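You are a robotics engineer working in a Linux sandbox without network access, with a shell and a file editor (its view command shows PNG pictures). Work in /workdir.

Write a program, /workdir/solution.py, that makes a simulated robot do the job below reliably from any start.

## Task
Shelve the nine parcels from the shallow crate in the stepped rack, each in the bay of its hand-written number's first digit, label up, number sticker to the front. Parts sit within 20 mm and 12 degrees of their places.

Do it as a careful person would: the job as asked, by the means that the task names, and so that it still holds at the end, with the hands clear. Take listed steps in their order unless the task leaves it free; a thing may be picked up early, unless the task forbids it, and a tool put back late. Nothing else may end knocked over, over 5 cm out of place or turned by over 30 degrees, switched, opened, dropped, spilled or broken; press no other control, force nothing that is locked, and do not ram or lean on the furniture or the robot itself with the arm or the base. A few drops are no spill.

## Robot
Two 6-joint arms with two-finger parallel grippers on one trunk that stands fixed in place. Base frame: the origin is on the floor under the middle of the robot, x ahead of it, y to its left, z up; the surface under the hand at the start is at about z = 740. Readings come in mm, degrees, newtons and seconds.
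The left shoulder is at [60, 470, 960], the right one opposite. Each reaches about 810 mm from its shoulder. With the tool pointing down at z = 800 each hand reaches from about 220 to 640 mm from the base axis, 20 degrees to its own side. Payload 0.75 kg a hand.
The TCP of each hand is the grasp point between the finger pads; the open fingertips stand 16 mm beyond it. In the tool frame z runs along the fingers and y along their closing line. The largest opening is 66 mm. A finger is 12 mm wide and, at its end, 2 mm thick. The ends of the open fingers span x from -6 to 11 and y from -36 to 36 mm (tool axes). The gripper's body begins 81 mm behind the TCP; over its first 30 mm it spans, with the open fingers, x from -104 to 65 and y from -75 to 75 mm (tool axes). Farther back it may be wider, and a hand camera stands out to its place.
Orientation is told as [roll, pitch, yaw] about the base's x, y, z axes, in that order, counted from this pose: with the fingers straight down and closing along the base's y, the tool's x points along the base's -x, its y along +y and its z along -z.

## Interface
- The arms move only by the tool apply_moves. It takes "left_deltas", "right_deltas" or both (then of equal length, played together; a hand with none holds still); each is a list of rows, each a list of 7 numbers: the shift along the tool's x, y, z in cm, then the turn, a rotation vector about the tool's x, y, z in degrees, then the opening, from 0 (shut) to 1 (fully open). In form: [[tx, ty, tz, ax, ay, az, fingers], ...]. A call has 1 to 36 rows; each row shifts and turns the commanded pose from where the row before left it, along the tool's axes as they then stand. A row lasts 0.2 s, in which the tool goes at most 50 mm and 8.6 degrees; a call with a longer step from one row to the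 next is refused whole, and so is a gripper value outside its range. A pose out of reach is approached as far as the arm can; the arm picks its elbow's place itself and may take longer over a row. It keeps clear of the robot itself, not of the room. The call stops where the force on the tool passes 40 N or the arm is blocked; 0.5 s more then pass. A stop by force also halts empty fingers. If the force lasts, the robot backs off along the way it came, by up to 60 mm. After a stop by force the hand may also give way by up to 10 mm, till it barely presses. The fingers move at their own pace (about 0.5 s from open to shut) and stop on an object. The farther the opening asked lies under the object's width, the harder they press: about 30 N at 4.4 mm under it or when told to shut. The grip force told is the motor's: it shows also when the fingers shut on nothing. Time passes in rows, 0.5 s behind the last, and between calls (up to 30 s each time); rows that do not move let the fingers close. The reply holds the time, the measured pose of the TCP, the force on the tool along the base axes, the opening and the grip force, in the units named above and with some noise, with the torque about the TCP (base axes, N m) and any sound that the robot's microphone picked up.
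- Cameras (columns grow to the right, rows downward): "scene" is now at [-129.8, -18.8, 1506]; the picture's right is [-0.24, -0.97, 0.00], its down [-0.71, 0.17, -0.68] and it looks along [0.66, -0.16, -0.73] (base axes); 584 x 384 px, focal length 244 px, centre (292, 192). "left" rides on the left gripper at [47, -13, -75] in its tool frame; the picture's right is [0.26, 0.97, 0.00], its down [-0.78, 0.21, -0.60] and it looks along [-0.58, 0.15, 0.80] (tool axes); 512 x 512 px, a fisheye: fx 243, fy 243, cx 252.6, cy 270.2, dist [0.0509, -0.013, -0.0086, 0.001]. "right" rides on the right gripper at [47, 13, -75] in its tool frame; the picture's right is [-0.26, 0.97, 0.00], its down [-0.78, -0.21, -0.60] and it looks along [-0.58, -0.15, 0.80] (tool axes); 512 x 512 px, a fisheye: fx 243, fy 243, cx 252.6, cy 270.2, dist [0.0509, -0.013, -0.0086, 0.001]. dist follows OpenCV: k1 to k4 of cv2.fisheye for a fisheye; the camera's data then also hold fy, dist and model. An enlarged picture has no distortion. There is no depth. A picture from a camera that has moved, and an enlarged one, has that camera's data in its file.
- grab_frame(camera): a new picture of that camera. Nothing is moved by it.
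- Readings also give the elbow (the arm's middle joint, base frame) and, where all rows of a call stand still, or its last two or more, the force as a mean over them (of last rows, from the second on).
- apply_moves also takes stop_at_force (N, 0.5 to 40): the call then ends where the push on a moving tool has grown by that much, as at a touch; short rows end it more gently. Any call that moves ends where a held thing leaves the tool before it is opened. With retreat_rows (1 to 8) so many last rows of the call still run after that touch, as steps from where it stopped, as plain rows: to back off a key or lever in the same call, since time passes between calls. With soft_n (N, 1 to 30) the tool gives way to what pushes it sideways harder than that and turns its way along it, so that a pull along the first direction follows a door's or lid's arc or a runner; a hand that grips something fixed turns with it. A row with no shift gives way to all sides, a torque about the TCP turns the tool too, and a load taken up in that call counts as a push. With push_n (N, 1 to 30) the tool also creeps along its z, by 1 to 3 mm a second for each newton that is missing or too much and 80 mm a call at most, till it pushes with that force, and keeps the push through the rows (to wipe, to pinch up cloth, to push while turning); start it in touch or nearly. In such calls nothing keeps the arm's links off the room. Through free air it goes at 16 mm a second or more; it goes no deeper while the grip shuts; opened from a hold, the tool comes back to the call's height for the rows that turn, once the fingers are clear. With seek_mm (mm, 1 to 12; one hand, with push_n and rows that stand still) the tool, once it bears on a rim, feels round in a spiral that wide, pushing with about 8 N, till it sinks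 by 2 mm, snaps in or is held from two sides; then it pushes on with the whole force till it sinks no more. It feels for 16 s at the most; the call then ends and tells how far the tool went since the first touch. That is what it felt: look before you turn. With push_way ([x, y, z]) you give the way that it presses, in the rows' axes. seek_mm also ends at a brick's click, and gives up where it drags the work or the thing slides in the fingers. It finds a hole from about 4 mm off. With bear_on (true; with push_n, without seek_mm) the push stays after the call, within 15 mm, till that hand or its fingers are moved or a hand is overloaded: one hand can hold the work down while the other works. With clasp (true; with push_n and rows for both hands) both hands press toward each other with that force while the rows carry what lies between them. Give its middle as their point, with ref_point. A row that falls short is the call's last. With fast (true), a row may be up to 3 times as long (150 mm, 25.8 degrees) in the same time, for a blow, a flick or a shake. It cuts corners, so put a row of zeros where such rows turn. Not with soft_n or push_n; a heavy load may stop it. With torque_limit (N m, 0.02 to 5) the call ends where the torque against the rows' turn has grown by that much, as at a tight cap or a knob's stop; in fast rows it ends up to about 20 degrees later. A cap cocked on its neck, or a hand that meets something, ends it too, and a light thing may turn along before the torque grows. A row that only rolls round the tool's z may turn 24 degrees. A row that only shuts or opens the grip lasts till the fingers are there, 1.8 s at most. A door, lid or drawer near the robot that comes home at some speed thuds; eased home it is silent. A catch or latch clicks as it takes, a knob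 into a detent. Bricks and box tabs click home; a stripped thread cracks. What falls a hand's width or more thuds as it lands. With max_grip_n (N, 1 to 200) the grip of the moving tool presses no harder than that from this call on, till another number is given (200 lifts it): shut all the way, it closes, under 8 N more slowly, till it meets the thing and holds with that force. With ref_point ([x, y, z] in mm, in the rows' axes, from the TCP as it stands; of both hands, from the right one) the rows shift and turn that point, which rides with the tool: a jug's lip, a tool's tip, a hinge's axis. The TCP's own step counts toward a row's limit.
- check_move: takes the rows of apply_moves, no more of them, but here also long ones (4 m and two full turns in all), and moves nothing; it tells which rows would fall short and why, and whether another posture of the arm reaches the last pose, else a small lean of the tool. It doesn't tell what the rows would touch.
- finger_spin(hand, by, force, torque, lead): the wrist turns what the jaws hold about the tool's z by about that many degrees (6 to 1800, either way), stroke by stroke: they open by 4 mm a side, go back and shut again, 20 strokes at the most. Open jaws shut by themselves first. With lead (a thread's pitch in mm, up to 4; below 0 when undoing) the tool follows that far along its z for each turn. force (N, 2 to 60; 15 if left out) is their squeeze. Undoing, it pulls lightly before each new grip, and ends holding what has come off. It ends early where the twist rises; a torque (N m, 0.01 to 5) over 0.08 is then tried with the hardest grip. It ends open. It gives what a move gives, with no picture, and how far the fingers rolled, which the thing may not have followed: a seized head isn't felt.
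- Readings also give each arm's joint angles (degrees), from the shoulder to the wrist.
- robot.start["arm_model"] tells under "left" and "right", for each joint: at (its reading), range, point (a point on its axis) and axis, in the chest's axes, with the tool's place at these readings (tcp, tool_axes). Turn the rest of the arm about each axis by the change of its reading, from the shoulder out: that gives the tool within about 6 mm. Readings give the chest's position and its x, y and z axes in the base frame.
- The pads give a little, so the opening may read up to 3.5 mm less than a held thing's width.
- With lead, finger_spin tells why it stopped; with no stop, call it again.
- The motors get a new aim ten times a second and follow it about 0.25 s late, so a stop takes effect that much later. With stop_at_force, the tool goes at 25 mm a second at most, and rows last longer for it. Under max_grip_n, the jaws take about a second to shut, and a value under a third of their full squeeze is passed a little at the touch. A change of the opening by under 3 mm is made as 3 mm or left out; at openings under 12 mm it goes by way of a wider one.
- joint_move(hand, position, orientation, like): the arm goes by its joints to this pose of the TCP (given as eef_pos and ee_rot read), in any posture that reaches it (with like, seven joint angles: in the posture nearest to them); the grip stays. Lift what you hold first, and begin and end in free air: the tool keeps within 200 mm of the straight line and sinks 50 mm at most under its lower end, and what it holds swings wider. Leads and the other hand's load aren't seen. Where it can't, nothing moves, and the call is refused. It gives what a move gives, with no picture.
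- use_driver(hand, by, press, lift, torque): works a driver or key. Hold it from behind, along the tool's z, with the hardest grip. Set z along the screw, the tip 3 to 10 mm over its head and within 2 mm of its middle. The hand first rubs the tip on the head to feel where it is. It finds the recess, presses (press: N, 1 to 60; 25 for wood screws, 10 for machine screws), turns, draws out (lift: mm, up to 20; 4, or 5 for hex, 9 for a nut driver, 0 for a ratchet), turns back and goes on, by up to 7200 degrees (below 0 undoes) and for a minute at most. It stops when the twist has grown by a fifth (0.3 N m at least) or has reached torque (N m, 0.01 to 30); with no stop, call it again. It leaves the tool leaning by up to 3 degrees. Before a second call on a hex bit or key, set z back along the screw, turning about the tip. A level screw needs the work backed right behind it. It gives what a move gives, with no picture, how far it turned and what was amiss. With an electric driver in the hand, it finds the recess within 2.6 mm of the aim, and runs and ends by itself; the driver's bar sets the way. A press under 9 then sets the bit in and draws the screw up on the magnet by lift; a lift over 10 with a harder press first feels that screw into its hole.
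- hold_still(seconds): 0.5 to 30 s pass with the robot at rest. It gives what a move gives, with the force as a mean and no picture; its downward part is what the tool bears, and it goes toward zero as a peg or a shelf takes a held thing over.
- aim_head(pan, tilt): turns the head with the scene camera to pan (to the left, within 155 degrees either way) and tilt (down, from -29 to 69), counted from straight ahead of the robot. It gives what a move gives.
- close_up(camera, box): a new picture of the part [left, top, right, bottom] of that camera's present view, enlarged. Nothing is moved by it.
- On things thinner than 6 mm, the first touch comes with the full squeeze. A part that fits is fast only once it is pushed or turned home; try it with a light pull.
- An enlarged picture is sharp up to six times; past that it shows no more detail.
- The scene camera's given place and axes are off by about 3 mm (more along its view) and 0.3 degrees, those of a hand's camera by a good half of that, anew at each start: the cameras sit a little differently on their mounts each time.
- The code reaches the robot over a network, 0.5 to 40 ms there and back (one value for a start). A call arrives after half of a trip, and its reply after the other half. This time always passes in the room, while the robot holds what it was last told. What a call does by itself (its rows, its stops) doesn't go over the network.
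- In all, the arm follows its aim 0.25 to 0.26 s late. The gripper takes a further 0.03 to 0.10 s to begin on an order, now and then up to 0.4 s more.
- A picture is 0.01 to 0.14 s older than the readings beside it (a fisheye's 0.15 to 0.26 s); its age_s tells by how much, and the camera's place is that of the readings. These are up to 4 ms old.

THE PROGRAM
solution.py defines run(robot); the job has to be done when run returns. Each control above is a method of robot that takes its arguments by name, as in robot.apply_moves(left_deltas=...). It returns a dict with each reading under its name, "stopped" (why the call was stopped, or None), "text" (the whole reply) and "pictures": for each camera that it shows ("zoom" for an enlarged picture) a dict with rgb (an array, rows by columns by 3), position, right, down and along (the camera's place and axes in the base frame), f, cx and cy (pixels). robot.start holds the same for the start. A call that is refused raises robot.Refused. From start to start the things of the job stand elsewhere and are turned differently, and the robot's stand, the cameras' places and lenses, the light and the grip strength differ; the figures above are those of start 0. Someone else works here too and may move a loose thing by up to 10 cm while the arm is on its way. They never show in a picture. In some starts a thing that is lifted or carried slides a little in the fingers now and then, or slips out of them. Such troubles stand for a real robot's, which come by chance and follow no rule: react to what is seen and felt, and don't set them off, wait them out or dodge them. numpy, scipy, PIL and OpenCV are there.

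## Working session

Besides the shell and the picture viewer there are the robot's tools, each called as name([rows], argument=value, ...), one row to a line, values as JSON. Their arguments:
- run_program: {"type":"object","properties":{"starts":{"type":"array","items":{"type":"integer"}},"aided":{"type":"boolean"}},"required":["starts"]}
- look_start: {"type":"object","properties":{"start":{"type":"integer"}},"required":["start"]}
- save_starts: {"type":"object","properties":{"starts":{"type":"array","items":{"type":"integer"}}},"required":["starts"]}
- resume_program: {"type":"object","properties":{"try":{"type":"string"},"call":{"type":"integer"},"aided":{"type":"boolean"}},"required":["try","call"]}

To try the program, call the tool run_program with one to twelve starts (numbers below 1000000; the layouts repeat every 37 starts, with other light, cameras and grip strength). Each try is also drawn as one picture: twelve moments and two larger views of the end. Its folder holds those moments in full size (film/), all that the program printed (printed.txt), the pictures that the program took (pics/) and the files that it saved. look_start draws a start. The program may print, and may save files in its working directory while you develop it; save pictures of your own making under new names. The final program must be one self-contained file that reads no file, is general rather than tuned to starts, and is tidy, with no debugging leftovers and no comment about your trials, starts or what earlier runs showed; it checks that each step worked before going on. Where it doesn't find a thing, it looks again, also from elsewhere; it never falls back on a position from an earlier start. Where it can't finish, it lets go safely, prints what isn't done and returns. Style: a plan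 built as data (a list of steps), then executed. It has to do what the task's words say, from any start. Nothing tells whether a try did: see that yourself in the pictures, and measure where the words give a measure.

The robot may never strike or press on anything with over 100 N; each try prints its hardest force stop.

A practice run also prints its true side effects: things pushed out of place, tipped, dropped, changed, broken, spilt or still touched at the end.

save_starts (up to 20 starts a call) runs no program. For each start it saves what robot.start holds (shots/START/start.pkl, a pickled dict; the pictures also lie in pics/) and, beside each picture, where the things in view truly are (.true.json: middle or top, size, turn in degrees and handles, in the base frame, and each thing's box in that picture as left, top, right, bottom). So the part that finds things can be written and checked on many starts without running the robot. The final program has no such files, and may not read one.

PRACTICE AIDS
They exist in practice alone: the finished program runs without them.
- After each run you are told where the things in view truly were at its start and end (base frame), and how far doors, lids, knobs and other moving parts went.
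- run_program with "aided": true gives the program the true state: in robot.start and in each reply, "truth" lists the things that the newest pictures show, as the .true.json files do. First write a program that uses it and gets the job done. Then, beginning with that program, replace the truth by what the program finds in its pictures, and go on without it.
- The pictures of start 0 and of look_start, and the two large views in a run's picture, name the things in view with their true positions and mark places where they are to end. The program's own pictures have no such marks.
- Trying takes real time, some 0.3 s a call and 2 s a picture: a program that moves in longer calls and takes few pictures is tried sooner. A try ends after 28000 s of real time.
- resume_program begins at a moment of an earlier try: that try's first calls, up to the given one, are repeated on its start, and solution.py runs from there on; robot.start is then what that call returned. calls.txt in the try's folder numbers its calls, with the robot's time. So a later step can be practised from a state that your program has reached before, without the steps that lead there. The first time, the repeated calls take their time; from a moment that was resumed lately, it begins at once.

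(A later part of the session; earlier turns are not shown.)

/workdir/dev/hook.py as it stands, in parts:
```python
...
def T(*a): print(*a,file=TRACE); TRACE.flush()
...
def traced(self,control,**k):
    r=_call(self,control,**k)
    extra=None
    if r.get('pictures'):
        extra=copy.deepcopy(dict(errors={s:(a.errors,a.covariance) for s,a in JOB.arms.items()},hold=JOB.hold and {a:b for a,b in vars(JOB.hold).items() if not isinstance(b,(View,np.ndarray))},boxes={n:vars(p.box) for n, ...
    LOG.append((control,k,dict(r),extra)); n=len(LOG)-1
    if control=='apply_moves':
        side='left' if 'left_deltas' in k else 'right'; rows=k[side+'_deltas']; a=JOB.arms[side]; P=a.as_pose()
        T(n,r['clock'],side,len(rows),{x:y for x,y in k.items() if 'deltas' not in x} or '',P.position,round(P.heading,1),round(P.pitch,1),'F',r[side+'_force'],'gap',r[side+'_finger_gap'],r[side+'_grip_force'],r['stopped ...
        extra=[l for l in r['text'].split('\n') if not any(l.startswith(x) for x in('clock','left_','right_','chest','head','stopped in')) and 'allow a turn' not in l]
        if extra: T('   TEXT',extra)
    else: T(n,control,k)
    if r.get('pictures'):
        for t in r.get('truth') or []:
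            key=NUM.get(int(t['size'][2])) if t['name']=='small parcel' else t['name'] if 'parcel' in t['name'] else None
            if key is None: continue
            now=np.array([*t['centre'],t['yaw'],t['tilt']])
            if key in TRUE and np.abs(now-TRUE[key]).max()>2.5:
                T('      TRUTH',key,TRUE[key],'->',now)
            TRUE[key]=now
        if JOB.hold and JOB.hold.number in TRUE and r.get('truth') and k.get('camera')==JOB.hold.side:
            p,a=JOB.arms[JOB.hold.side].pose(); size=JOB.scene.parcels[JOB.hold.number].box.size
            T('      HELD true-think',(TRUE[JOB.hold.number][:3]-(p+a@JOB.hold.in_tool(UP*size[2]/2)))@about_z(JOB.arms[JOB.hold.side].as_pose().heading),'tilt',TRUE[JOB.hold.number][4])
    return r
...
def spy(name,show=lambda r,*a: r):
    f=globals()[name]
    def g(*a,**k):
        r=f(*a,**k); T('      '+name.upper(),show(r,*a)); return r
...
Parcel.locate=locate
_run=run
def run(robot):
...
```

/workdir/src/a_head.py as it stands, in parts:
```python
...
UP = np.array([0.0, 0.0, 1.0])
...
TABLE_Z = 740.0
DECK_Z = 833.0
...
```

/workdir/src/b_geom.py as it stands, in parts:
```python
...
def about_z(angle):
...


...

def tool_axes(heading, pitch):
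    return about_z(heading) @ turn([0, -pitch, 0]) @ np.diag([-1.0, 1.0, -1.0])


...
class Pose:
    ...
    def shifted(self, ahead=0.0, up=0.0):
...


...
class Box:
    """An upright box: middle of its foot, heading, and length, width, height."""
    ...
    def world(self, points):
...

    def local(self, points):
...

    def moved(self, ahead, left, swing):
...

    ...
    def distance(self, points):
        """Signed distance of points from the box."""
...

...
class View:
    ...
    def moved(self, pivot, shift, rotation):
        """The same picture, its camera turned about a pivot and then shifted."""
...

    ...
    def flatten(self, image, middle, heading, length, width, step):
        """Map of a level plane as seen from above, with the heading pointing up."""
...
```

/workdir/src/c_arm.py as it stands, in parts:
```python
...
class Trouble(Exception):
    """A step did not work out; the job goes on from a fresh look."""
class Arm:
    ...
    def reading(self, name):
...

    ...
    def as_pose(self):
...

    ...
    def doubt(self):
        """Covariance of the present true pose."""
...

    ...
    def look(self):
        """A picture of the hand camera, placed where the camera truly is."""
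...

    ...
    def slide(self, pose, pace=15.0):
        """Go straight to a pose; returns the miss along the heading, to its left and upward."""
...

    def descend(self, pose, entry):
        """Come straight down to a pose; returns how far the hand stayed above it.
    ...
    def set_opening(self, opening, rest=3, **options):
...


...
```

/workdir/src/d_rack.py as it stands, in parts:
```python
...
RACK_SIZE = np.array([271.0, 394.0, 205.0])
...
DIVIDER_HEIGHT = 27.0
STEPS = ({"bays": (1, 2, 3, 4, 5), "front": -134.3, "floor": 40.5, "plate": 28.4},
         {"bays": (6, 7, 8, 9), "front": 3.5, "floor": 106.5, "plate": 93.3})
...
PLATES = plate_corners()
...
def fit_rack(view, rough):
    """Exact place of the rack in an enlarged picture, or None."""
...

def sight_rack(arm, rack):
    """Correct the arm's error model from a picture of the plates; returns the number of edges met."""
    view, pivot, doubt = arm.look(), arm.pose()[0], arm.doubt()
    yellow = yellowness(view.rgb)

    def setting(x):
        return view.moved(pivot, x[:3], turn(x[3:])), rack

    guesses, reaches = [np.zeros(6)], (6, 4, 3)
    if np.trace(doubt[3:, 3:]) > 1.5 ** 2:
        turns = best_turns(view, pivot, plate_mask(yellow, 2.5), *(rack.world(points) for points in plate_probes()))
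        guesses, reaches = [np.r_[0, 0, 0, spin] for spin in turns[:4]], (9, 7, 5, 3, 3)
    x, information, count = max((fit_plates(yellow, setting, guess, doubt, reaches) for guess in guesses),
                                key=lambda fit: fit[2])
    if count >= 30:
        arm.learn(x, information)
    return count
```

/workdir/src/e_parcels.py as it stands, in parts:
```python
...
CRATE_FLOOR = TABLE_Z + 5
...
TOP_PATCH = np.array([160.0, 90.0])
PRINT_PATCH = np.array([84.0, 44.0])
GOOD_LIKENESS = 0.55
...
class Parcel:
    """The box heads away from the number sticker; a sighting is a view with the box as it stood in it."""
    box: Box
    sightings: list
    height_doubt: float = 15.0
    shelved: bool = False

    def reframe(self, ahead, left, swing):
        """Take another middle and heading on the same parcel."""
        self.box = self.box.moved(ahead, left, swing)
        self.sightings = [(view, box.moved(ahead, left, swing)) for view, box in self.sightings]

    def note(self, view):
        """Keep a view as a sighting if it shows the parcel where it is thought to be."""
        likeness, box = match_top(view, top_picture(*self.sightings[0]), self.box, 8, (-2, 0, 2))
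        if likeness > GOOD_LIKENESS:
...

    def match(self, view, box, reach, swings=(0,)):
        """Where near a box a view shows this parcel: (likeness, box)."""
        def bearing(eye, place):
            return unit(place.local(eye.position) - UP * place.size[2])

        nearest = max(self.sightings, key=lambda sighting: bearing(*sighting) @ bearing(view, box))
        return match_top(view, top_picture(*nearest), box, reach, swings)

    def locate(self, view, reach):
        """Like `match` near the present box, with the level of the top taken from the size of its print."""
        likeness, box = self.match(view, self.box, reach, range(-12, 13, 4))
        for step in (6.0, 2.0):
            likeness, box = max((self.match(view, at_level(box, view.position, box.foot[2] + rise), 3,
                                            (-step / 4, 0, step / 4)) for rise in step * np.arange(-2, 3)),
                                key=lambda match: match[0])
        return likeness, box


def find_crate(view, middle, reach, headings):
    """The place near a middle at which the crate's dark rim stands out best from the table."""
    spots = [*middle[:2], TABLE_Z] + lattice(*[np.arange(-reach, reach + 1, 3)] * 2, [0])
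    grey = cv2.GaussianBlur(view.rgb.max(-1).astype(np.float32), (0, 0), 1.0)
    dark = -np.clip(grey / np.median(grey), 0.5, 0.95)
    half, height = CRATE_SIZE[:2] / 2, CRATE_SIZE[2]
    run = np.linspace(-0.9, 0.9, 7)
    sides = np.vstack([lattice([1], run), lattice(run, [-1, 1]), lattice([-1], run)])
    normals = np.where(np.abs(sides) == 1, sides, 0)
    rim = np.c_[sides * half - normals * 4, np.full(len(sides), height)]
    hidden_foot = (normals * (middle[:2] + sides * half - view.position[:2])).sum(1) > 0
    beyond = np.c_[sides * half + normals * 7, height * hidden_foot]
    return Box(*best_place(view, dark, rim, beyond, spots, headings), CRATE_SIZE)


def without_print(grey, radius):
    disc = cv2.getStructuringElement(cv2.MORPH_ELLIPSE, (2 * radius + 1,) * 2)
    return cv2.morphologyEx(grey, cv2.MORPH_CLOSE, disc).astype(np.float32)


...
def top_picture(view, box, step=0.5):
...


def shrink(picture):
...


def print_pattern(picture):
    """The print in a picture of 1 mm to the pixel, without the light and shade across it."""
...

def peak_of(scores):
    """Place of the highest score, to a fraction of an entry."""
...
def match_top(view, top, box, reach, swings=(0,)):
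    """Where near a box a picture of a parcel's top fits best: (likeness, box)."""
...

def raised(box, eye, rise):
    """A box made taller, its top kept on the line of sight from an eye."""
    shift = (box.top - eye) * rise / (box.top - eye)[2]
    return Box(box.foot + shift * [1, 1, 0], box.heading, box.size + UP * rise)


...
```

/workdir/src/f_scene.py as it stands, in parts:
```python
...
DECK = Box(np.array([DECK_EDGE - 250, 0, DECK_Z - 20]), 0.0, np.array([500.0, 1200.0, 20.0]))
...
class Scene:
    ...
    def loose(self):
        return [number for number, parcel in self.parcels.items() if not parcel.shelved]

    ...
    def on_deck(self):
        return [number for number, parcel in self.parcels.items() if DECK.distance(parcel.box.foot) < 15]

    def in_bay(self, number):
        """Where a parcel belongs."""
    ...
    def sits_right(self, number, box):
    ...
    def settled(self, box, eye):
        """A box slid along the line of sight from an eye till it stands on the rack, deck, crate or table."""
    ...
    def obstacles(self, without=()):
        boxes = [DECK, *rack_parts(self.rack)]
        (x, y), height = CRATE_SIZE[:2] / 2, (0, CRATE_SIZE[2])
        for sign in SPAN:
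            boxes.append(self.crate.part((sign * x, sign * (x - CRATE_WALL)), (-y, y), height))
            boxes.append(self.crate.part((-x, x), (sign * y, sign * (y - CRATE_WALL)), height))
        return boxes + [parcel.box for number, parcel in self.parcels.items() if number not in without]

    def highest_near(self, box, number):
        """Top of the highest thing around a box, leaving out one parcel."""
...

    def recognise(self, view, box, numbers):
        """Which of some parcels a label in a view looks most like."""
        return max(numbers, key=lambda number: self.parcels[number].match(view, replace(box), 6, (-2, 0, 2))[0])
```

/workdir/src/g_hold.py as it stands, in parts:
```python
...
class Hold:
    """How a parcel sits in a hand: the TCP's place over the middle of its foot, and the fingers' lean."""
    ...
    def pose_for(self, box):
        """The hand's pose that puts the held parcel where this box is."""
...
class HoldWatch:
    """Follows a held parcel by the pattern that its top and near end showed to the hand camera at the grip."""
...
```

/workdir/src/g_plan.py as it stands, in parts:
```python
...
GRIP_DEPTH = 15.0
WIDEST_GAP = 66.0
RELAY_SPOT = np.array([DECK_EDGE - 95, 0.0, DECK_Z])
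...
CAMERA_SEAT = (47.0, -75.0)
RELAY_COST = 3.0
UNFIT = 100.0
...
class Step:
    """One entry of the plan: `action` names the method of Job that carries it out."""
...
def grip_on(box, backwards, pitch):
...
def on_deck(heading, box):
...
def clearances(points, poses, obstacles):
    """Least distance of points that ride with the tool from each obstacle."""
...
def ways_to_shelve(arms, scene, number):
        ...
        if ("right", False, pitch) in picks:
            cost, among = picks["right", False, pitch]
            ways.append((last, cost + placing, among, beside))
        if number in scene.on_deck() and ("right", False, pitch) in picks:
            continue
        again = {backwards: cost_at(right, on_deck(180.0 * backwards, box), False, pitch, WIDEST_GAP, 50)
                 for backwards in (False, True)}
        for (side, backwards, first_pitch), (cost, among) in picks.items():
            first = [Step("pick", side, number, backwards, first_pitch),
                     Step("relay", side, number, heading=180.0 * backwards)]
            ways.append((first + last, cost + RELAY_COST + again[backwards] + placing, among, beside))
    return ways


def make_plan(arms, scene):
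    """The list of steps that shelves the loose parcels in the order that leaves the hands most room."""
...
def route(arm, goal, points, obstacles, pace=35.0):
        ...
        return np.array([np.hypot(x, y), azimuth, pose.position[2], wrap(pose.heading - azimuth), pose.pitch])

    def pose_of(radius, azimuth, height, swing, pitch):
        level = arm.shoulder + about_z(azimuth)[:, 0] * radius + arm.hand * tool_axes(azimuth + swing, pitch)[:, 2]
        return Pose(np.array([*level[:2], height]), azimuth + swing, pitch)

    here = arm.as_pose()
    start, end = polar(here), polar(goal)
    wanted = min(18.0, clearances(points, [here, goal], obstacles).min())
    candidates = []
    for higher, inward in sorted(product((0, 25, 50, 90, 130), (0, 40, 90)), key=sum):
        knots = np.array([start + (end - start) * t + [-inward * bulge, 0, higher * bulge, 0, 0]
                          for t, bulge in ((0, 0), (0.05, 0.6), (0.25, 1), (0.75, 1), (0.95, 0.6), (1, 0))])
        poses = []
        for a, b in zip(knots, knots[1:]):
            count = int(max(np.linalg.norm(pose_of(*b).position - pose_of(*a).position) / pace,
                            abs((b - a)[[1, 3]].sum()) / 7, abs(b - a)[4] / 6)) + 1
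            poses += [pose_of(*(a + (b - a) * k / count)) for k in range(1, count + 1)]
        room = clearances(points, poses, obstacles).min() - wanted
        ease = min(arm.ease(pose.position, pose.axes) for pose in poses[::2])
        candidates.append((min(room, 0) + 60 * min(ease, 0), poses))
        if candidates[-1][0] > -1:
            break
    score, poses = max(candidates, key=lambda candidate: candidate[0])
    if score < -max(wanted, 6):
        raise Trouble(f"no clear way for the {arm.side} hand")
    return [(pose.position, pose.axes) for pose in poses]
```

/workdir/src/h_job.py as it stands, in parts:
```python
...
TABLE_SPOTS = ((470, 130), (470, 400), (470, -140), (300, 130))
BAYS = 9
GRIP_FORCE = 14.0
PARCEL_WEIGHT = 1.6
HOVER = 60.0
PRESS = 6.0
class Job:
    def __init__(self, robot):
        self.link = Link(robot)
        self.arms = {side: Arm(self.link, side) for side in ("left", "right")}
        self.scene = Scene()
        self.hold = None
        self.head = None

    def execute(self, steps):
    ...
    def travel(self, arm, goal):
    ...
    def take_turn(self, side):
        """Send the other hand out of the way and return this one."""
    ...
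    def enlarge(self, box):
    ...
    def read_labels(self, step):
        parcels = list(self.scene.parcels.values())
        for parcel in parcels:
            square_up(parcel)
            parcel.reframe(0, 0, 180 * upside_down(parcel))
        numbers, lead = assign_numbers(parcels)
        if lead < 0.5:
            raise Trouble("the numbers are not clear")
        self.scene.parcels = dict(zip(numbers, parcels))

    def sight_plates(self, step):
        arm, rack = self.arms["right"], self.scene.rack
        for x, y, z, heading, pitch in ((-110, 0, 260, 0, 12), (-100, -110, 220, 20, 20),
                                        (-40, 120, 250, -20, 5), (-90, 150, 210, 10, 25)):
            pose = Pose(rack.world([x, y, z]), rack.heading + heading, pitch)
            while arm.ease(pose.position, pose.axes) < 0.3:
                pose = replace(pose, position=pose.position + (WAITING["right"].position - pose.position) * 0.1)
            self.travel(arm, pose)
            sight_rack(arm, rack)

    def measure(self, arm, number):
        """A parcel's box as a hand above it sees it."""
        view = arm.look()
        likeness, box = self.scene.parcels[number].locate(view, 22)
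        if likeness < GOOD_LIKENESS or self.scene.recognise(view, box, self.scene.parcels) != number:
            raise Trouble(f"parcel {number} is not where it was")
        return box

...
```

```bash
cd /workdir && grep -B1 -A0 'HELD' runs/017_start29/trace.txt | grep HELD | sed -n 19,27p; python - <<'E'
s=open('/workdir/src/e_parcels.py').read()
a=s.index('    def match(self'); b=s.index('    def locate(')
s=s[:a]+'''    def match(self, view, box, reach, swings=(0,)):
        """Where near a box a view shows this parcel: (likeness, box)."""
        return max((match_top(view, top_picture(*self.sightings[k]), box, reach, swings) for k in (0, -1)), key=first)

'''+s[b:]
s=s.replace("key=lambda match: match[0])","key=first)").replace("""np.arange(-2, 3)),
                                key=first)""","""np.arange(-2, 3)), key=first)""")
s=s.replace('''def raised(''','''def search_top(view, top, middle, length, width):
    """The likeliest places on a level patch for a picture of a parcel's top: (likeness, middle, heading)."""
    flat = shrink(print_pattern(view.flatten(view.rgb, middle, 0, length, width, 1.0)))
    margin = ((TOP_PATCH - PRINT_PATCH) / 2).astype(int)
    pattern = shrink(print_pattern(shrink(top))[margin[0]:-margin[0], margin[1]:-margin[1]])
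    layers = np.pad(np.dstack([pattern - pattern.mean(), np.ones_like(pattern)]), ((3, 3), (13, 13), (0, 0)))
    found = []
    for heading in range(-180, 180, 6):
        turned, mask = cv2.split(cv2.warpAffine(layers, cv2.getRotationMatrix2D((23.5, 23.5), heading, 1), (48, 48)))
        energy = np.maximum(cv2.matchTemplate(flat * flat, mask, cv2.TM_CCORR), 0) + 4 * mask.sum()
        scores = cv2.matchTemplate(flat, turned, cv2.TM_CCORR) / np.sqrt(energy * (turned ** 2).sum())
        row, column = 2 * (peak_of(scores) + 24)
        found.append((float(scores.max()), middle + [length / 2 - row, width / 2 - column, 0], heading))
    return sorted(found, key=first, reverse=True)[:3]


def raised(''')
s=s.replace("    shelved: bool = False\n","    shelved: bool = False\n    lost: bool = False\n")
open('/workdir/src/e_parcels.py','w').write(s)

s=open('/workdir/src/b_geom.py').read()
s=s.replace('''def tool_axes(''','''def first(pair):
    return pair[0]


def tool_axes(''')
open('/workdir/src/b_geom.py','w').write(s)

s=open('/workdir/src/f_scene.py').read()
s=s.replace("if not parcel.shelved]","if not (parcel.shelved or parcel.lost)]")
s=s.replace("return [number for number, parcel in self.parcels.items() if DECK.distance(parcel.box.foot) < 15]","return [number for number in self.loose() if DECK.distance(self.parcels[number].box.foot) < 15]")
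s=s.replace("for number, parcel in self.parcels.items() if number not in without]","for number, parcel in self.parcels.items() if not (number in without or parcel.lost)]")
a=s.index('    def recognise(')
s=s[:a]+'''    def is_parcel(self, number, view, likeness, box):
        """Whether a match is good, and better than that of any other parcel at the same place."""
        return likeness > GOOD_LIKENESS and all(parcel.match(view, box, 8, (-3, 0, 3))[0] < likeness
                                                for other, parcel in self.parcels.items() if other != number)

    def confirm(self, number, view):
        """A parcel's box, if a view shows it about where it was."""
        parcel = self.parcels[number]
        likeness, box = parcel.match(view, self.settled(parcel.box, view.position), 16, range(-6, 7, 2))
        return box if self.is_parcel(number, view, likeness, box) else None

    def search(self, number, view, area):
        """A parcel's box, if a view shows it label up anywhere in an area."""
        parcel, matches = self.parcels[number], []
        rise = UP * parcel.box.size[2]
        for level in (CRATE_FLOOR, TABLE_Z + STEPS[0]["floor"], DECK_Z):
            for _, top, heading in search_top(view, top_picture(*parcel.sightings[0]), [*area.foot[:2], level] + rise,
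                                              *area.size[:2] + 100):
                box = self.settled(Box(top - rise, heading, parcel.box.size), view.position)
                matches.append(parcel.match(view, box, 8, (-4, -2, 0, 2, 4)))
        return next((box for likeness, box in sorted(matches, key=first, reverse=True)[:4]
                     if self.is_parcel(number, view, likeness, box)), None)
'''
open('/workdir/src/f_scene.py','w').write(s)

s=open('/workdir/src/g_plan.py').read()
s=s.replace("wanted = min(18.0, clearances(points, [here, goal], obstacles).min())","wanted = np.minimum(clearances(points, [here, goal], obstacles), TRAVEL_ROOM)")
s=s.replace("room = clearances(points, poses, obstacles).min() - wanted","room = (clearances(points, poses, obstacles) - wanted).min()")
s=s.replace('''        candidates.append((min(room, 0) + 60 * min(ease, 0), poses))
        if candidates[-1][0] > -1:
            break
    score, poses = max(candidates, key=lambda candidate: candidate[0])
    if score < -max(wanted, 6):
''','''        candidates.append((min(room, 0) + 60 * min(ease, 0), poses))
        if candidates[-1][0] > -3:
            break
    poses = max(candidates, key=first)[1]
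    if (clearances(points, poses, obstacles) < np.minimum(wanted - 3, 4)).any():
''')
s=s.replace("RELAY_COST = 3.0","TRAVEL_ROOM = 30.0\nRELAY_COST = 3.0")
s=s.replace("first = [Step(\"pick\", side","relay = [Step(\"pick\", side").replace("ways.append((first + last","ways.append((relay + last")
open('/workdir/src/g_plan.py','w').write(s)

s=open('/workdir/src/h_job.py').read()
a=s.index('    def measure(')
s=s[:a]+'''    def find_again(self, step):
        """Find the crate and every parcel anew, and judge which parcels sit in their bays."""
        scene = self.scene
        centres = [scene.rack.foot, scene.crate.foot, RELAY_SPOT + [60, 0, 0], *TABLE_SPOTS]
        areas = [Box(np.array([*centre[:2], TABLE_Z]), 0.0, np.array([400.0, 520.0, 150.0])) for centre in centres]
        found = {}
        for area in areas:
            if len(found) == BAYS and area is not areas[1]:
                continue
            view = self.enlarge(area)
            if area is areas[1]:
                scene.crate = refind_crate(view, scene.crate)
            missing = [number for number in scene.parcels if number not in found]
            for number in missing:
                box = scene.confirm(number, view)
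                if box:
                    found[number] = box
            area.view = view
        for area, number in product(areas, scene.parcels):
            if number not in found:
                box = scene.search(number, area.view, area)
                if box:
                    found[number] = box
        for number, parcel in scene.parcels.items():
            parcel.box, parcel.lost = found.get(number, parcel.box), number not in found
            parcel.shelved = number in found and scene.sits_right(number, parcel.box)

    def check_rack(self):
        """Raise trouble if the head sees the rack elsewhere than it was."""
        rack = self.scene.rack
        seen = fit_rack(self.enlarge(replace(rack, size=RACK_SIZE + [60, 60, -80])), rack)
        if seen and np.abs(seen.world(PLATES) - rack.world(PLATES)).max() > 6:
            self.scene.rack = seen
            raise Trouble("the rack has moved")

    def measure(self, arm, number):
        """A parcel's box as a hand above it sees it."""
        view = arm.look()
        likeness, box = self.scene.parcels[number].locate(view, 22)
        if not self.scene.is_parcel(number, view, likeness, box):
            raise Trouble(f"parcel {number} is not where it was")
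        return box

    def check_grip(self, arm):
        if not 38 < arm.reading("finger_gap") < 62:
            raise Trouble(f"parcel {self.hold.number} is not in the hand")

    def check_hold(self, arm, view):
        """See whether the held parcel has slid in the fingers."""
        self.check_grip(arm)
        likeness, hold = self.watch.find(view.rgb, self.hold)
        if likeness > 0.5:
            self.hold = hold

    def pick(self, step):
        arm, parcel = self.take_turn(step.side), self.scene.parcels[step.number]
        arm.opening = 1.0
        grip = grip_on(parcel.box, step.backwards, step.pitch)
        clear = max(self.scene.highest_near(parcel.box, step.number), parcel.box.top[2])
        self.travel(arm, grip.shifted(up=max(clear + 32 - grip.position[2], HOVER)))
        seen = self.measure(arm, step.number)
        if arm.descend(grip_on(seen, step.backwards, step.pitch), GRIP_DEPTH + 22) > 7:
            raise Trouble(f"the fingers met something beside parcel {step.number}")
        arm.set_opening(0, rest=6, max_grip_n=GRIP_FORCE)
        here = arm.as_pose()
        ahead, _, up = (here.position - seen.foot) @ about_z(here.heading)
        self.hold, arm.load = Hold(step.side, step.number, step.backwards, ahead, up, here.pitch), PARCEL_WEIGHT
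        self.check_grip(arm)
        self.watch = HoldWatch(arm.look(), arm.pose(), self.hold, seen.size)
        self.rise(arm, max(self.scene.highest_near(seen, step.number) - seen.foot[2], 10) + 28)
        self.check_hold(arm, arm.look())
        if self.hold.up > max(seen.size[2] - 2, up + 5):
            self.set_down(arm, seen, 10)
            raise Trouble(f"parcel {step.number} slid too far to be carried")

    def set_down(self, arm, place, guarded):
        """Lower the held parcel till it stands at a place, let go and rise; the last `guarded` mm are tight."""
        parcel = self.scene.parcels[self.hold.number]
        pose = self.hold.pose_for(place)
        short = arm.descend(pose.shifted(up=-PRESS), guarded + PRESS) - PRESS
        if short > 14 and guarded > 14:
            raise Trouble(f"parcel {self.hold.number} met something on the way down")
        for depth in (2 * PRESS, 3 * PRESS):
            if short < PRESS + 2.5 - depth:
                short = arm.slide(pose.shifted(up=-depth), pace=4.0)[2] - depth
        arm.set_opening((arm.reading("finger_gap") + 8) / WIDEST_GAP)
        parcel.box, self.hold, arm.load = place, None, 0.0
        self.rise(arm, HOVER + 10)

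    def relay(self, step):
        arm = self.take_turn(step.side)
        place = on_deck(step.heading, self.scene.parcels[step.number].box)
        self.travel(arm, self.hold.pose_for(place).shifted(up=42))
        self.check_hold(arm, arm.look())
        self.set_down(arm, place, 8)

    def shelve(self, step):
        arm, parcel = self.take_turn(step.side), self.scene.parcels[step.number]
        place = self.scene.in_bay(step.number).moved(-2, 0, 0)
        above = TABLE_Z + STEPS[1]["floor"] + DIVIDER_HEIGHT + 30 - place.foot[2]
        self.travel(arm, self.hold.pose_for(place).shifted(-12, above))
        self.check_rack()
        view = arm.look()
        sight_rack(arm, view, self.scene.rack)
        self.check_hold(arm, view)
        self.set_down(arm, place, DIVIDER_HEIGHT + 5)
        parcel.box = self.measure(arm, step.number)
        parcel.shelved = self.scene.sits_right(step.number, parcel.box)
        if not parcel.shelved:
            raise Trouble(f"parcel {step.number} does not sit right")

    def free_hands(self, step):
        """Lift both hands clear; a parcel that is still held is set down on the deck."""
        if self.hold and not 38 < self.arms[self.hold.side].reading("finger_gap") < 62:
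            arm = self.arms[self.hold.side]
            self.hold, arm.load = None, 0.0
            arm.set_opening(1)
        for arm in self.arms.values():
            if arm.pose()[0][2] < 940:
                self.rise(arm, min(960 - arm.pose()[0][2], 110))
        if self.hold:
            self.relay(Step("relay", self.hold.side, self.hold.number, heading=180.0 * self.hold.backwards))
'''
s=s.replace("sight_rack(arm, rack)","sight_rack(arm, arm.look(), rack)").replace("        self.head = None\n","        self.watch = None\n        self.head = None\n")
s=s.replace('''        parcels = list(self.scene.parcels.values())
        for parcel in parcels:
''','''        parcels = list(self.scene.parcels.values())
        if min(len(parcel.sightings) for parcel in parcels) < 3:
            raise Trouble("the hands did not see every parcel")
        for parcel in parcels:
''')
open('/workdir/src/h_job.py','w').write(s)

s=open('/workdir/src/d_rack.py').read()
s=s.replace("def sight_rack(arm, rack):","def sight_rack(arm, view, rack):").replace("view, pivot, doubt = arm.look(), arm.pose()[0], arm.doubt()\n    yellow","pivot, doubt = arm.pose()[0], arm.doubt()\n    yellow")
open('/workdir/src/d_rack.py','w').write(s)

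s=open('/workdir/src/e_parcels.py').read()
s=s.replace("def find_crate(view, middle, reach, headings):","def find_crate(view, middle, reach, headings, step=3):").replace("np.arange(-reach, reach + 1, 3)","np.arange(-reach, reach + 1, step)")
s=s.replace('''def without_print(''','''def refind_crate(view, crate):
    rough = find_crate(view, crate.foot, 108, crate.heading + np.arange(-30, 31, 2), step=6)
    return find_crate(view, rough.foot, 9, rough.heading + np.arange(-2, 3))


def without_print(''')
open('/workdir/src/e_parcels.py','w').write(s)
E
cat > src/i_run.py <<'E'


LOOK_AROUND = [Step("free_hands"), Step("park", "left"), Step("park", "right"), Step("find_rack")]
SURVEY = [*LOOK_AROUND, Step("find_parcels"), Step("sight_plates"),
          Step("sight_parcels", "right", heading=10, distance=280),
          Step("sight_parcels", "right", heading=35, distance=340),
          Step("sight_parcels", "left", heading=-30, distance=380),
          Step("sight_parcels", "left", heading=10, distance=250),
          Step("sight_parcels", "left", heading=-15, distance=330),
          Step("photograph", "left"), Step("read_labels")]
REVIEW = [*LOOK_AROUND, Step("find_again")]
ROUNDS = 14


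def attempt(job, steps, tries=1):
    """Whether a list of steps was carried out to its end."""
    for _ in range(tries):
        try:
            job.execute(steps)
            return True
        except Trouble as trouble:
            print(trouble)
    return False


def run(robot):
    job = Job(robot)
    if attempt(job, SURVEY, tries=4):
        for _ in range(ROUNDS):
            plan = make_plan(job.arms, job.scene)
            if not plan:
                break
            attempt(job, plan)
            if not attempt(job, REVIEW, tries=3):
                break
    left_over = [number for number in range(1, BAYS + 1)
                 if number not in job.scene.parcels or not job.scene.parcels[number].shelved]
    print(f"Not shelved: the parcels for bays {left_over}." if left_over else "All nine parcels are shelved.")
E
python - <<'E'
s=open('/workdir/dev/hook.py').read()
s=s.replace("_run=run","""_find=HoldWatch.find
def find(self,rgb,hold):
    l,h=_find(self,rgb,hold); T('      SLID',round(l,2),np.array([h.ahead-self.first.ahead,h.up-self.first.up,h.pitch-self.first.pitch]),'grip',round(float(JOB.scene.parcels[h.number].box.size[2]-h.up),1)); return l,h
HoldWatch.find=find
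spy('fit_rack',lambda r,v,rough: r and (r.foot-rough.foot,round(r.heading-rough.heading,1)))
spy('refind_crate',lambda r,v,c: (r.foot-c.foot,round(r.heading-c.heading,1)))
_again=Job.find_again
def again(self,step):
    _again(self,step); T('      AGAIN',{n:'lost' if p.lost else (self.scene.in_bay(n).local(p.box.foot)[:2].round().tolist() if p.shelved else p.box.foot.round().tolist()) for n,p in self.scene.parcels.items()})
Job.find_again=again
_tinit=Trouble.__init__
def tinit(self,*a): T('   TROUBLE',*a); _tinit(self,*a)
Trouble.__init__=tinit
_run=run""")
s=s.replace("""            if key in TRUE and np.abs(now-TRUE[key]).max()>2.5:
                T('      TRUTH',key,TRUE[key],'->',now)""","""            if key in TRUE and np.abs(now-TRUE[key]).max()>2.5:
                T('      TRUTH' if key==getattr(JOB.now,'number',None) else '   TRUTH-OTHER',key,TRUE[key],'->',now)""")
open('/workdir/dev/hook.py','w').write(s)
E
dev/build.sh dev/hook.py
```

```text
      HELD true-think [3.5 1.5 1. ] tilt 0.0
      HELD true-think [ 4.   1.  -0.7] tilt 0.0
      HELD true-think [ 4.   1.  -0.7] tilt 0.0
      HELD true-think [ 6.3  1.5 -1.6] tilt 0.0
      HELD true-think [ 6.5  2.6 -2.2] tilt 1.0
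      HELD true-think [9.2 3.4 0.3] tilt 1.0
      HELD true-think [2.6 2.2 1.4] tilt 0.0
      HELD true-think [ 2.3  1.6 -2. ] tilt 0.0
      HELD true-think [ 2.6  1.6 -8.3] tilt 1.0
1567 solution.py
```

run_program(starts=[29,23,4,0], aided=true)

```text
start 29: the program ran to its end; ended at 912 s after 491 calls; force stops 0; side effects: none; picture: runs/018_start29/film.png
truly, at the start (base frame, mm): small parcel middle [456.0, 183.0, 776.0], turned -104.0 degrees; small parcel middle [310.0, 180.0, 784.0], turned 79.0 degrees; small parcel middle [496.0, 367.0, 774.0], turned -102.0 degrees; small parcel middle [361.0, 417.0, 780.0], turned -104.0 degrees; small parcel middle [437.0, 91.0, 778.0], turned 79.0 degrees; small parcel middle [344.0, 338.0, 786.0], turned -102.0 degrees; small parcel middle [476.0, 275.0, 782.0], turned 76.0 degrees; small parcel middle [293.0, 102.0, 775.0], turned -101.0 degrees; small parcel middle [327.0, 259.0, 773.0], turned -102.0 degrees; stepped parcel rack middle [366.0, -225.0, 842.0], turned -90.0 degrees; shallow parcel crate middle [397.0, 244.0, 769.0], turned -102.0 degrees; battery cover middle [410.0, 545.0, 748.0], turned 1.0 degrees; battery cover middle [320.0, 545.0, 748.0], turned 3.0 degrees; battery cover middle [500.0, 545.0, 748.0], turned -1.0 degrees; battery cover middle [230.0, 545.0, 748.0], turned -3.0 degrees
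truly, at the end (base frame, mm): small parcel middle [295.0, -72.0, 811.0], turned -89.0 degrees; small parcel middle [297.0, -146.0, 819.0], turned -90.0 degrees; small parcel middle [294.0, -222.0, 809.0], turned -89.0 degrees; small parcel middle [298.0, -296.0, 815.0], turned -91.0 degrees; small parcel middle [300.0, -377.0, 813.0], turned -90.0 degrees; small parcel middle [434.0, -110.0, 886.0], turned -90.0 degrees; small parcel middle [432.0, -185.0, 882.0], turned -90.0 degrees; small parcel middle [431.0, -263.0, 875.0], turned -89.0 degrees; small parcel middle [437.0, -339.0, 873.0], turned -90.0 degrees; battery cover middle [320.0, 545.0, 748.0], turned 3.0 degrees; handheld scanner middle [281.0, 650.0, 751.0], turned -93.0 degrees; battery cover middle [230.0, 545.0, 748.0], turned -3.0 degrees; battery cover middle [410.0, 545.0, 748.0], turned 1.0 degrees; handheld scanner middle [281.0, 748.0, 751.0], turned -89.0 degrees; battery cover middle [500.0, 545.0, 748.0], turned -1.0 degrees; handheld scanner middle [281.0, 845.0, 751.0], turned -92.0 degrees
parcel 5 is not where it was
All nine parcels are shelved.

start 23: the program ran to its end; ended at 889 s after 473 calls; force stops 0; side effects: none; picture: runs/018_start23/film.png
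truly, at the start (base frame, mm): small parcel middle [581.0, 189.0, 776.0], turned -86.0 degrees; small parcel middle [442.0, 143.0, 784.0], turned 97.0 degrees; small parcel middle [564.0, 376.0, 774.0], turned -85.0 degrees; small parcel middle [421.0, 384.0, 780.0], turned -86.0 degrees; small parcel middle [589.0, 96.0, 778.0], turned 97.0 degrees; small parcel middle [428.0, 303.0, 786.0], turned -85.0 degrees; small parcel middle [572.0, 283.0, 782.0], turned 94.0 degrees; small parcel middle [449.0, 63.0, 775.0], turned -83.0 degrees; small parcel middle [435.0, 223.0, 773.0], turned -85.0 degrees; stepped parcel rack middle [515.0, -225.0, 842.0], turned -90.0 degrees; shallow parcel crate middle [506.0, 230.0, 769.0], turned -85.0 degrees; battery cover middle [380.0, 545.0, 748.0], turned -3.0 degrees; battery cover middle [470.0, 545.0, 748.0], turned 3.0 degrees
truly, at the end (base frame, mm): small parcel middle [445.0, -74.0, 811.0], turned -89.0 degrees; small parcel middle [447.0, -147.0, 819.0], turned -90.0 degrees; small parcel middle [446.0, -226.0, 809.0], turned -89.0 degrees; small parcel middle [445.0, -300.0, 815.0], turned -90.0 degrees; small parcel middle [445.0, -376.0, 813.0], turned -90.0 degrees; small parcel middle [584.0, -109.0, 886.0], turned -91.0 degrees; small parcel middle [583.0, -186.0, 882.0], turned -90.0 degrees; small parcel middle [586.0, -263.0, 875.0], turned -88.0 degrees; small parcel middle [587.0, -340.0, 873.0], turned -91.0 degrees; battery cover middle [380.0, 545.0, 748.0], turned -3.0 degrees; handheld scanner middle [431.0, 650.0, 751.0], turned -93.0 degrees; battery cover middle [470.0, 545.0, 748.0], turned 3.0 degrees; handheld scanner middle [431.0, 748.0, 751.0], turned -89.0 degrees
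All nine parcels are shelved.

start 4: the program crashed; ended at 11 s after 17 calls; force stops 0; side effects: none; picture: runs/018_start4/film.png
truly, at the start (base frame, mm): small parcel middle [555.0, -29.0, 776.0], turned -93.0 degrees; small parcel middle [412.0, -60.0, 784.0], turned 90.0 degrees; small parcel middle [558.0, 159.0, 774.0], turned -91.0 degrees; small parcel middle [417.0, 182.0, 780.0], turned -93.0 degrees; small parcel middle [553.0, -123.0, 778.0], turned 90.0 degrees; small parcel middle [415.0, 101.0, 786.0], turned -91.0 degrees; small parcel middle [557.0, 65.0, 782.0], turned 87.0 degrees; small parcel middle [411.0, -140.0, 775.0], turned -90.0 degrees; small parcel middle [414.0, 21.0, 773.0], turned -91.0 degrees; shallow parcel crate middle [485.0, 19.0, 769.0], turned -91.0 degrees; battery cover middle [330.0, 345.0, 748.0], turned -3.0 degrees; stepped parcel rack middle [465.0, -425.0, 842.0], turned -90.0 degrees; battery cover middle [420.0, 345.0, 748.0], turned 3.0 degrees
truly, at the end (base frame, mm): small parcel middle [555.0, -29.0, 776.0], turned -93.0 degrees; small parcel middle [412.0, -60.0, 784.0], turned 90.0 degrees; small parcel middle [558.0, 159.0, 774.0], turned -91.0 degrees; small parcel middle [417.0, 182.0, 780.0], turned -93.0 degrees; small parcel middle [553.0, -123.0, 778.0], turned 90.0 degrees; small parcel middle [415.0, 101.0, 786.0], turned -91.0 degrees; small parcel middle [557.0, 65.0, 782.0], turned 87.0 degrees; small parcel middle [411.0, -140.0, 775.0], turned -90.0 degrees; small parcel middle [414.0, 21.0, 773.0], turned -91.0 degrees; handheld scanner middle [381.0, 548.0, 751.0], turned -89.0 degrees; handheld scanner middle [381.0, 645.0, 751.0], turned -92.0 degrees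; handheld scanner middle [381.0, 450.0, 751.0], turned -93.0 degrees; handheld scanner middle [381.0, 742.0, 751.0], turned -87.0 degrees; battery cover middle [330.0, 345.0, 748.0], turned -3.0 degrees; charging dock middle [545.0, 595.0, 761.0], turned -90.0 degrees; battery cover middle [420.0, 345.0, 748.0], turned 3.0 degrees
the nine parcels are not to be seen
Traceback (most recent call last):
  File "solution.py", line 1565, in run
    try: _run(robot)
         ~~~~^^^^^^^
  File "solution.py", line 1483, in run
    if attempt(job, SURVEY, tries=4):
       ~~~~~~~^^^^^^^^^^^^^^^^^^^^^^
  File "solution.py", line 1474, in attempt
    job.execute(steps)
    ~~~~~~~~~~~^^^^^^^
  File "solution.py", line 1531, in execute
    for s in steps: T('--',*[v for v in vars(s).values()]); self.now=s; _execute(self,[s])
                                                                        ~~~~~~~~^^^^^^^^^^
  File "solution.py", line 1228, in execute
    getattr(self, step.action)(step)
    ~~~~~~~~~~~~~~~~~~~~~~~~~~^^^^^^
  File "solution.py", line 1269, in park
    self.travel(arm, goal)
    ~~~~~~~~~~~^^^^^^^^^^^
  File "solution.py", line 1244, in travel
    stopped = arm.follow(route(arm, goal, self.outline(arm), self.obstacles()))
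                                                             ~~~~~~~~~~~~~~^^
  File "solution.py", line 1241, in obstacles
    return self.scene.obstacles(without=[self.hold.number] if self.hold else [])
           ~~~~~~~~~~~~~~~~~~~~^^^^^^^^^^^^^^^^^^^^^^^^^^^^^^^^^^^^^^^^^^^^^^^^^
  File "solution.py", line 936, in obstacles
    boxes.append(self.crate.part((sign * x, sign * (x - CRATE_WALL)), (-y, y), height))
                 ^^^^^^^^^^^^^^^
AttributeError: 'NoneType' object has no attribute 'part'

start 0: the program ran to its end; ended at 780 s after 419 calls; force stops 0; side effects: none; picture: runs/018_start0/film.png
truly, at the start (base frame, mm): small parcel middle [547.0, -5.0, 776.0], turned -86.0 degrees; small parcel middle [410.0, -53.0, 784.0], turned 97.0 degrees; small parcel middle [528.0, 182.0, 774.0], turned -84.0 degrees; small parcel middle [385.0, 187.0, 780.0], turned -86.0 degrees; small parcel middle [557.0, -99.0, 778.0], turned 97.0 degrees; small parcel middle [393.0, 107.0, 786.0], turned -84.0 degrees; small parcel middle [538.0, 88.0, 782.0], turned 94.0 degrees; small parcel middle [418.0, -133.0, 775.0], turned -83.0 degrees; small parcel middle [401.0, 27.0, 773.0], turned -84.0 degrees; stepped parcel rack middle [366.0, -425.0, 842.0], turned -90.0 degrees; shallow parcel crate middle [472.0, 34.0, 769.0], turned -84.0 degrees; battery cover middle [320.0, 345.0, 748.0], turned 3.0 degrees; battery cover middle [230.0, 345.0, 748.0], turned -3.0 degrees; battery cover middle [410.0, 345.0, 748.0], turned 1.0 degrees
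truly, at the end (base frame, mm): small parcel middle [296.0, -270.0, 811.0], turned -89.0 degrees; small parcel middle [299.0, -346.0, 819.0], turned -90.0 degrees; small parcel middle [298.0, -424.0, 809.0], turned -89.0 degrees; small parcel middle [298.0, -501.0, 815.0], turned -91.0 degrees; small parcel middle [295.0, -579.0, 813.0], turned -90.0 degrees; small parcel middle [438.0, -309.0, 886.0], turned -90.0 degrees; small parcel middle [435.0, -385.0, 882.0], turned -90.0 degrees; small parcel middle [435.0, -464.0, 875.0], turned -88.0 degrees; small parcel middle [433.0, -540.0, 873.0], turned -91.0 degrees; handheld scanner middle [281.0, 645.0, 751.0], turned -92.0 degrees; handheld scanner middle [281.0, 548.0, 751.0], turned -89.0 degrees; handheld scanner middle [281.0, 742.0, 751.0], turned -87.0 degrees; handheld scanner middle [281.0, 450.0, 751.0], turned -93.0 degrees; charging dock middle [445.0, 595.0, 761.0], turned -90.0 degrees; stepped parcel rack middle [366.0, -425.0, 842.0], turned -90.0 degrees; battery cover middle [320.0, 345.0, 748.0], turned 3.0 degrees
parcel 5 slid too far to be carried
the fingers met something beside parcel 3
All nine parcels are shelved.
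```

```bash
cd /workdir && cat > dev/ev.py <<'E'
import sys,glob,re
for run in sys.argv[1:]:
  for d in sorted(glob.glob(f'/workdir/runs/{run}')):
    print('=====',d); step=''; n=0; last=None; shown=None
    for l in open(d+'/trace.txt'):
        l=l.rstrip(); s=l.strip(); show=False
        if l.startswith('--'): step=' '.join(l.split()[1:6]); last=None
        m=re.match(r'(\d+) ',l)
        if m: n=m.group(1)
        if s.startswith('MAKE_PLAN'): print('PLAN',' '.join(f"{a}{b}{'b' if c=='True' else ''}@{p}" for a,b,c,p in re.findall(r"\('(\w)', 'pick', (\d), (\w+), (\d+)",s))); continue
        if s.startswith(('TROUBLE','TEXT','AGAIN','cpu','ASSIGN')): show=True
        if s.startswith('TRUTH-OTHER'):
            v=[float(x) for x in re.findall(r'-?\d+\.',s)]; show=max(abs(a-b) for a,b in zip(v[:5],v[5:]))>4.5
        if s.startswith('SLID'):
            v=[float(x) for x in re.findall(r'-?\d+\.\d*',s)]; show=v[0]<.6 or max(abs(x) for x in v[1:4])>2.6 and v[1:4]!=last; last=v[1:4]
        if s.startswith('LOCATE'):
            v=[float(x) for x in re.findall(r'-?\d+\.\d*',s)]; show=v[0]<.8 or max(abs(x) for x in v[1:4])>8
        if s.startswith('FIT_RACK') and step.startswith('shelve'):
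            v=[float(x) for x in re.findall(r'-?\d+\.\d*',s)]; show=not v or max(abs(x) for x in v)>2.5
        if s.startswith('REFIND'):
            v=[float(x) for x in re.findall(r'-?\d+\.\d*',s)]; show=max(abs(x) for x in v)>6.5
        if show: print(f'{n:>4} {step:24}',s[:230])
E
python dev/ev.py '018_*'
```

```text
===== /workdir/runs/018_start0
  36 read_labels None None False 0.0 ASSIGN_NUMBERS ([4, 9, 6, 8, 2, 3, 1, 7, 5], np.float64(2.6418056221358484))
PLAN r1@34 r5b@26 r5@0 l3@0 r3@0 r2@0 l7b@26 r7@0 l6@0 r6@0 l4@0 r4@0 r8@0 r9@18
  73 pick right 5 True 26     SLID 0.74 [-1. 28.  0.] grip -9.4
  83 pick right 5 True 26     TROUBLE parcel 5 slid too far to be carried
  88 find_rack None None False 0.0 TRUTH-OTHER 5 [560. -99. 859.  96.   0.] -> [558. -97. 778.  96.   0.]
  91 find_again None None False 0.0 AGAIN {4: [384.0, 184.0, 745.0], 9: [400.0, 24.0, 745.0], 6: [392.0, 104.0, 745.0], 8: [417.0, -136.0, 745.0], 2: [408.0, -55.0, 745.0], 3: [527.0, 178.0, 745.0], 1: [-0.0, 4.0], 7: [537.0, 84.0, 745.0], 5: [555.0, -100.0, 745.0]}
PLAN l3@0 r3@0 r2@0 l7b@26 r7@0 l6@0 r6@0 l4@0 r4@0 r5b@26 r5@0 r8@0 r9@18
  97 pick left 3 False 0      TROUBLE the fingers met something beside parcel 3
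 102 find_rack None None False 0.0 TRUTH-OTHER 3 [528. 182. 774. -84.   0.] -> [536. 178. 774. -85.   0.]
 105 find_again None None False 0.0 AGAIN {4: [385.0, 184.0, 745.0], 9: [400.0, 24.0, 745.0], 6: [392.0, 104.0, 745.0], 8: [417.0, -136.0, 745.0], 2: [408.0, -55.0, 745.0], 3: [535.0, 174.0, 745.0], 1: [-0.0, 4.0], 7: [537.0, 84.0, 745.0], 5: [555.0, -100.0, 745.0]}
PLAN l3@0 r3@0 r2@0 l7b@26 r7@0 l6@0 r6@0 l4@0 r4@0 r5b@26 r5@0 r8@0 r9@18
 168 shelve right 2 False 0.0 SLID 0.8 [0.  5.5 2. ] grip 11.7
 240 relay left 6 False 0.0   SLID 0.82 [-0.5  3.   0. ] grip 9.7
 419 find_again None None False 0.0 AGAIN {4: [2.0, 0.0], 9: [-2.0, 1.0], 6: [3.0, 3.0], 8: [1.0, 1.0], 2: [3.0, 2.0], 3: [1.0, 1.0], 1: [-0.0, 4.0], 7: [2.0, 4.0], 5: [0.0, -3.0]}
PLAN 
 419 find_again None None False 0.0 cpu 51.131046657
===== /workdir/runs/018_start23
  36 read_labels None None False 0.0 ASSIGN_NUMBERS ([4, 9, 6, 8, 2, 3, 1, 7, 5], np.float64(2.012737276846451))
PLAN l1@18 r1@0 l3@0 r3@0 l2@0 r2@0 l7b@0 r7@26 l6@0 r6@42 l4@0 r4@0 l8@10 r8@10 l5b@42 r5@0 l9@0 r9@0
 284 pick left 4 False 0      SLID 0.72 [-1.5  0.  -4. ] grip 15.0
 297 pick right 4 False 0     LOCATE 0.97 shift [ 4.2 -8.8 -4. ] 1.0
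 473 find_again None None False 0.0 AGAIN {4: [-3.0, 1.0], 9: [0.0, 0.0], 6: [-2.0, 1.0], 8: [0.0, 2.0], 2: [0.0, 1.0], 3: [-3.0, -1.0], 1: [-3.0, -1.0], 7: [-3.0, -0.0], 5: [-1.0, 1.0]}
PLAN 
 473 find_again None None False 0.0 cpu 46.28931263
===== /workdir/runs/018_start29
  36 read_labels None None False 0.0 ASSIGN_NUMBERS ([8, 2, 9, 6, 4, 5, 1, 3, 7], np.float64(1.5194887436227873))
PLAN l1@0 r1@0 l3@0 r3@0 l2@0 r2@0 l6@0 r6@0 l4@0 r4@0 l5@0 r5@0 l8@0 r8@0 l9@0 r9@0 l7b@0 r7@0
 275 pick left 5 False 0      LOCATE 0.29 shift [ 18.4 -16.1  -6. ] 0.0
 275 pick left 5 False 0      TROUBLE parcel 5 is not where it was
 288 find_again None None False 0.0 AGAIN {8: [291.0, 99.0, 745.0], 2: [-1.0, 3.0], 9: [324.0, 255.0, 745.0], 6: [-4.0, -0.0], 4: [0.0, 6.0], 5: [421.0, 139.0, 745.0], 1: [-3.0, 1.0], 3: [-4.0, 2.0], 7: [471.0, 273.0, 745.0]}
PLAN l8@0 r8@0 l9@0 r9@0 l5@0 r5@0 l7b@0 r7@0
 316 pick right 8 False 0     LOCATE 0.87 shift [ 8.6  0.6 -2. ] 0.0
 328 shelve right 8 False 0.0 SLID 0.88 [-0.5  4.   1. ] grip 9.7
 376 shelve right 9 False 0.0 SLID 0.93 [0.  9.5 0. ] grip 3.8
 425 pick right 5 False 0     SLID 0.97 [0.  3.5 0. ] grip 12.3
 428 shelve right 5 False 0.0 SLID 0.93 [0.  3.5 0. ] grip 12.3
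 451 relay left 7 False 0.0   SLID 0.78 [0. 6. 4.] grip 11.3
 475 shelve right 7 False 0.0 SLID 0.95 [-0.5  5.5  0. ] grip 9.0
 491 find_again None None False 0.0 AGAIN {8: [-5.0, 2.0], 2: [-2.0, 4.0], 9: [-1.0, 3.0], 6: [-4.0, 1.0], 4: [0.0, 6.0], 5: [2.0, 3.0], 1: [-4.0, 2.0], 3: [-4.0, 3.0], 7: [-6.0, 3.0]}
PLAN 
 491 find_again None None False 0.0 cpu 52.086167003
===== /workdir/runs/018_start4
  17 find_parcels None None False 0.0 TROUBLE the nine parcels are not to be seen
  17 park left None False 0.0 cpu 1.009792958
```

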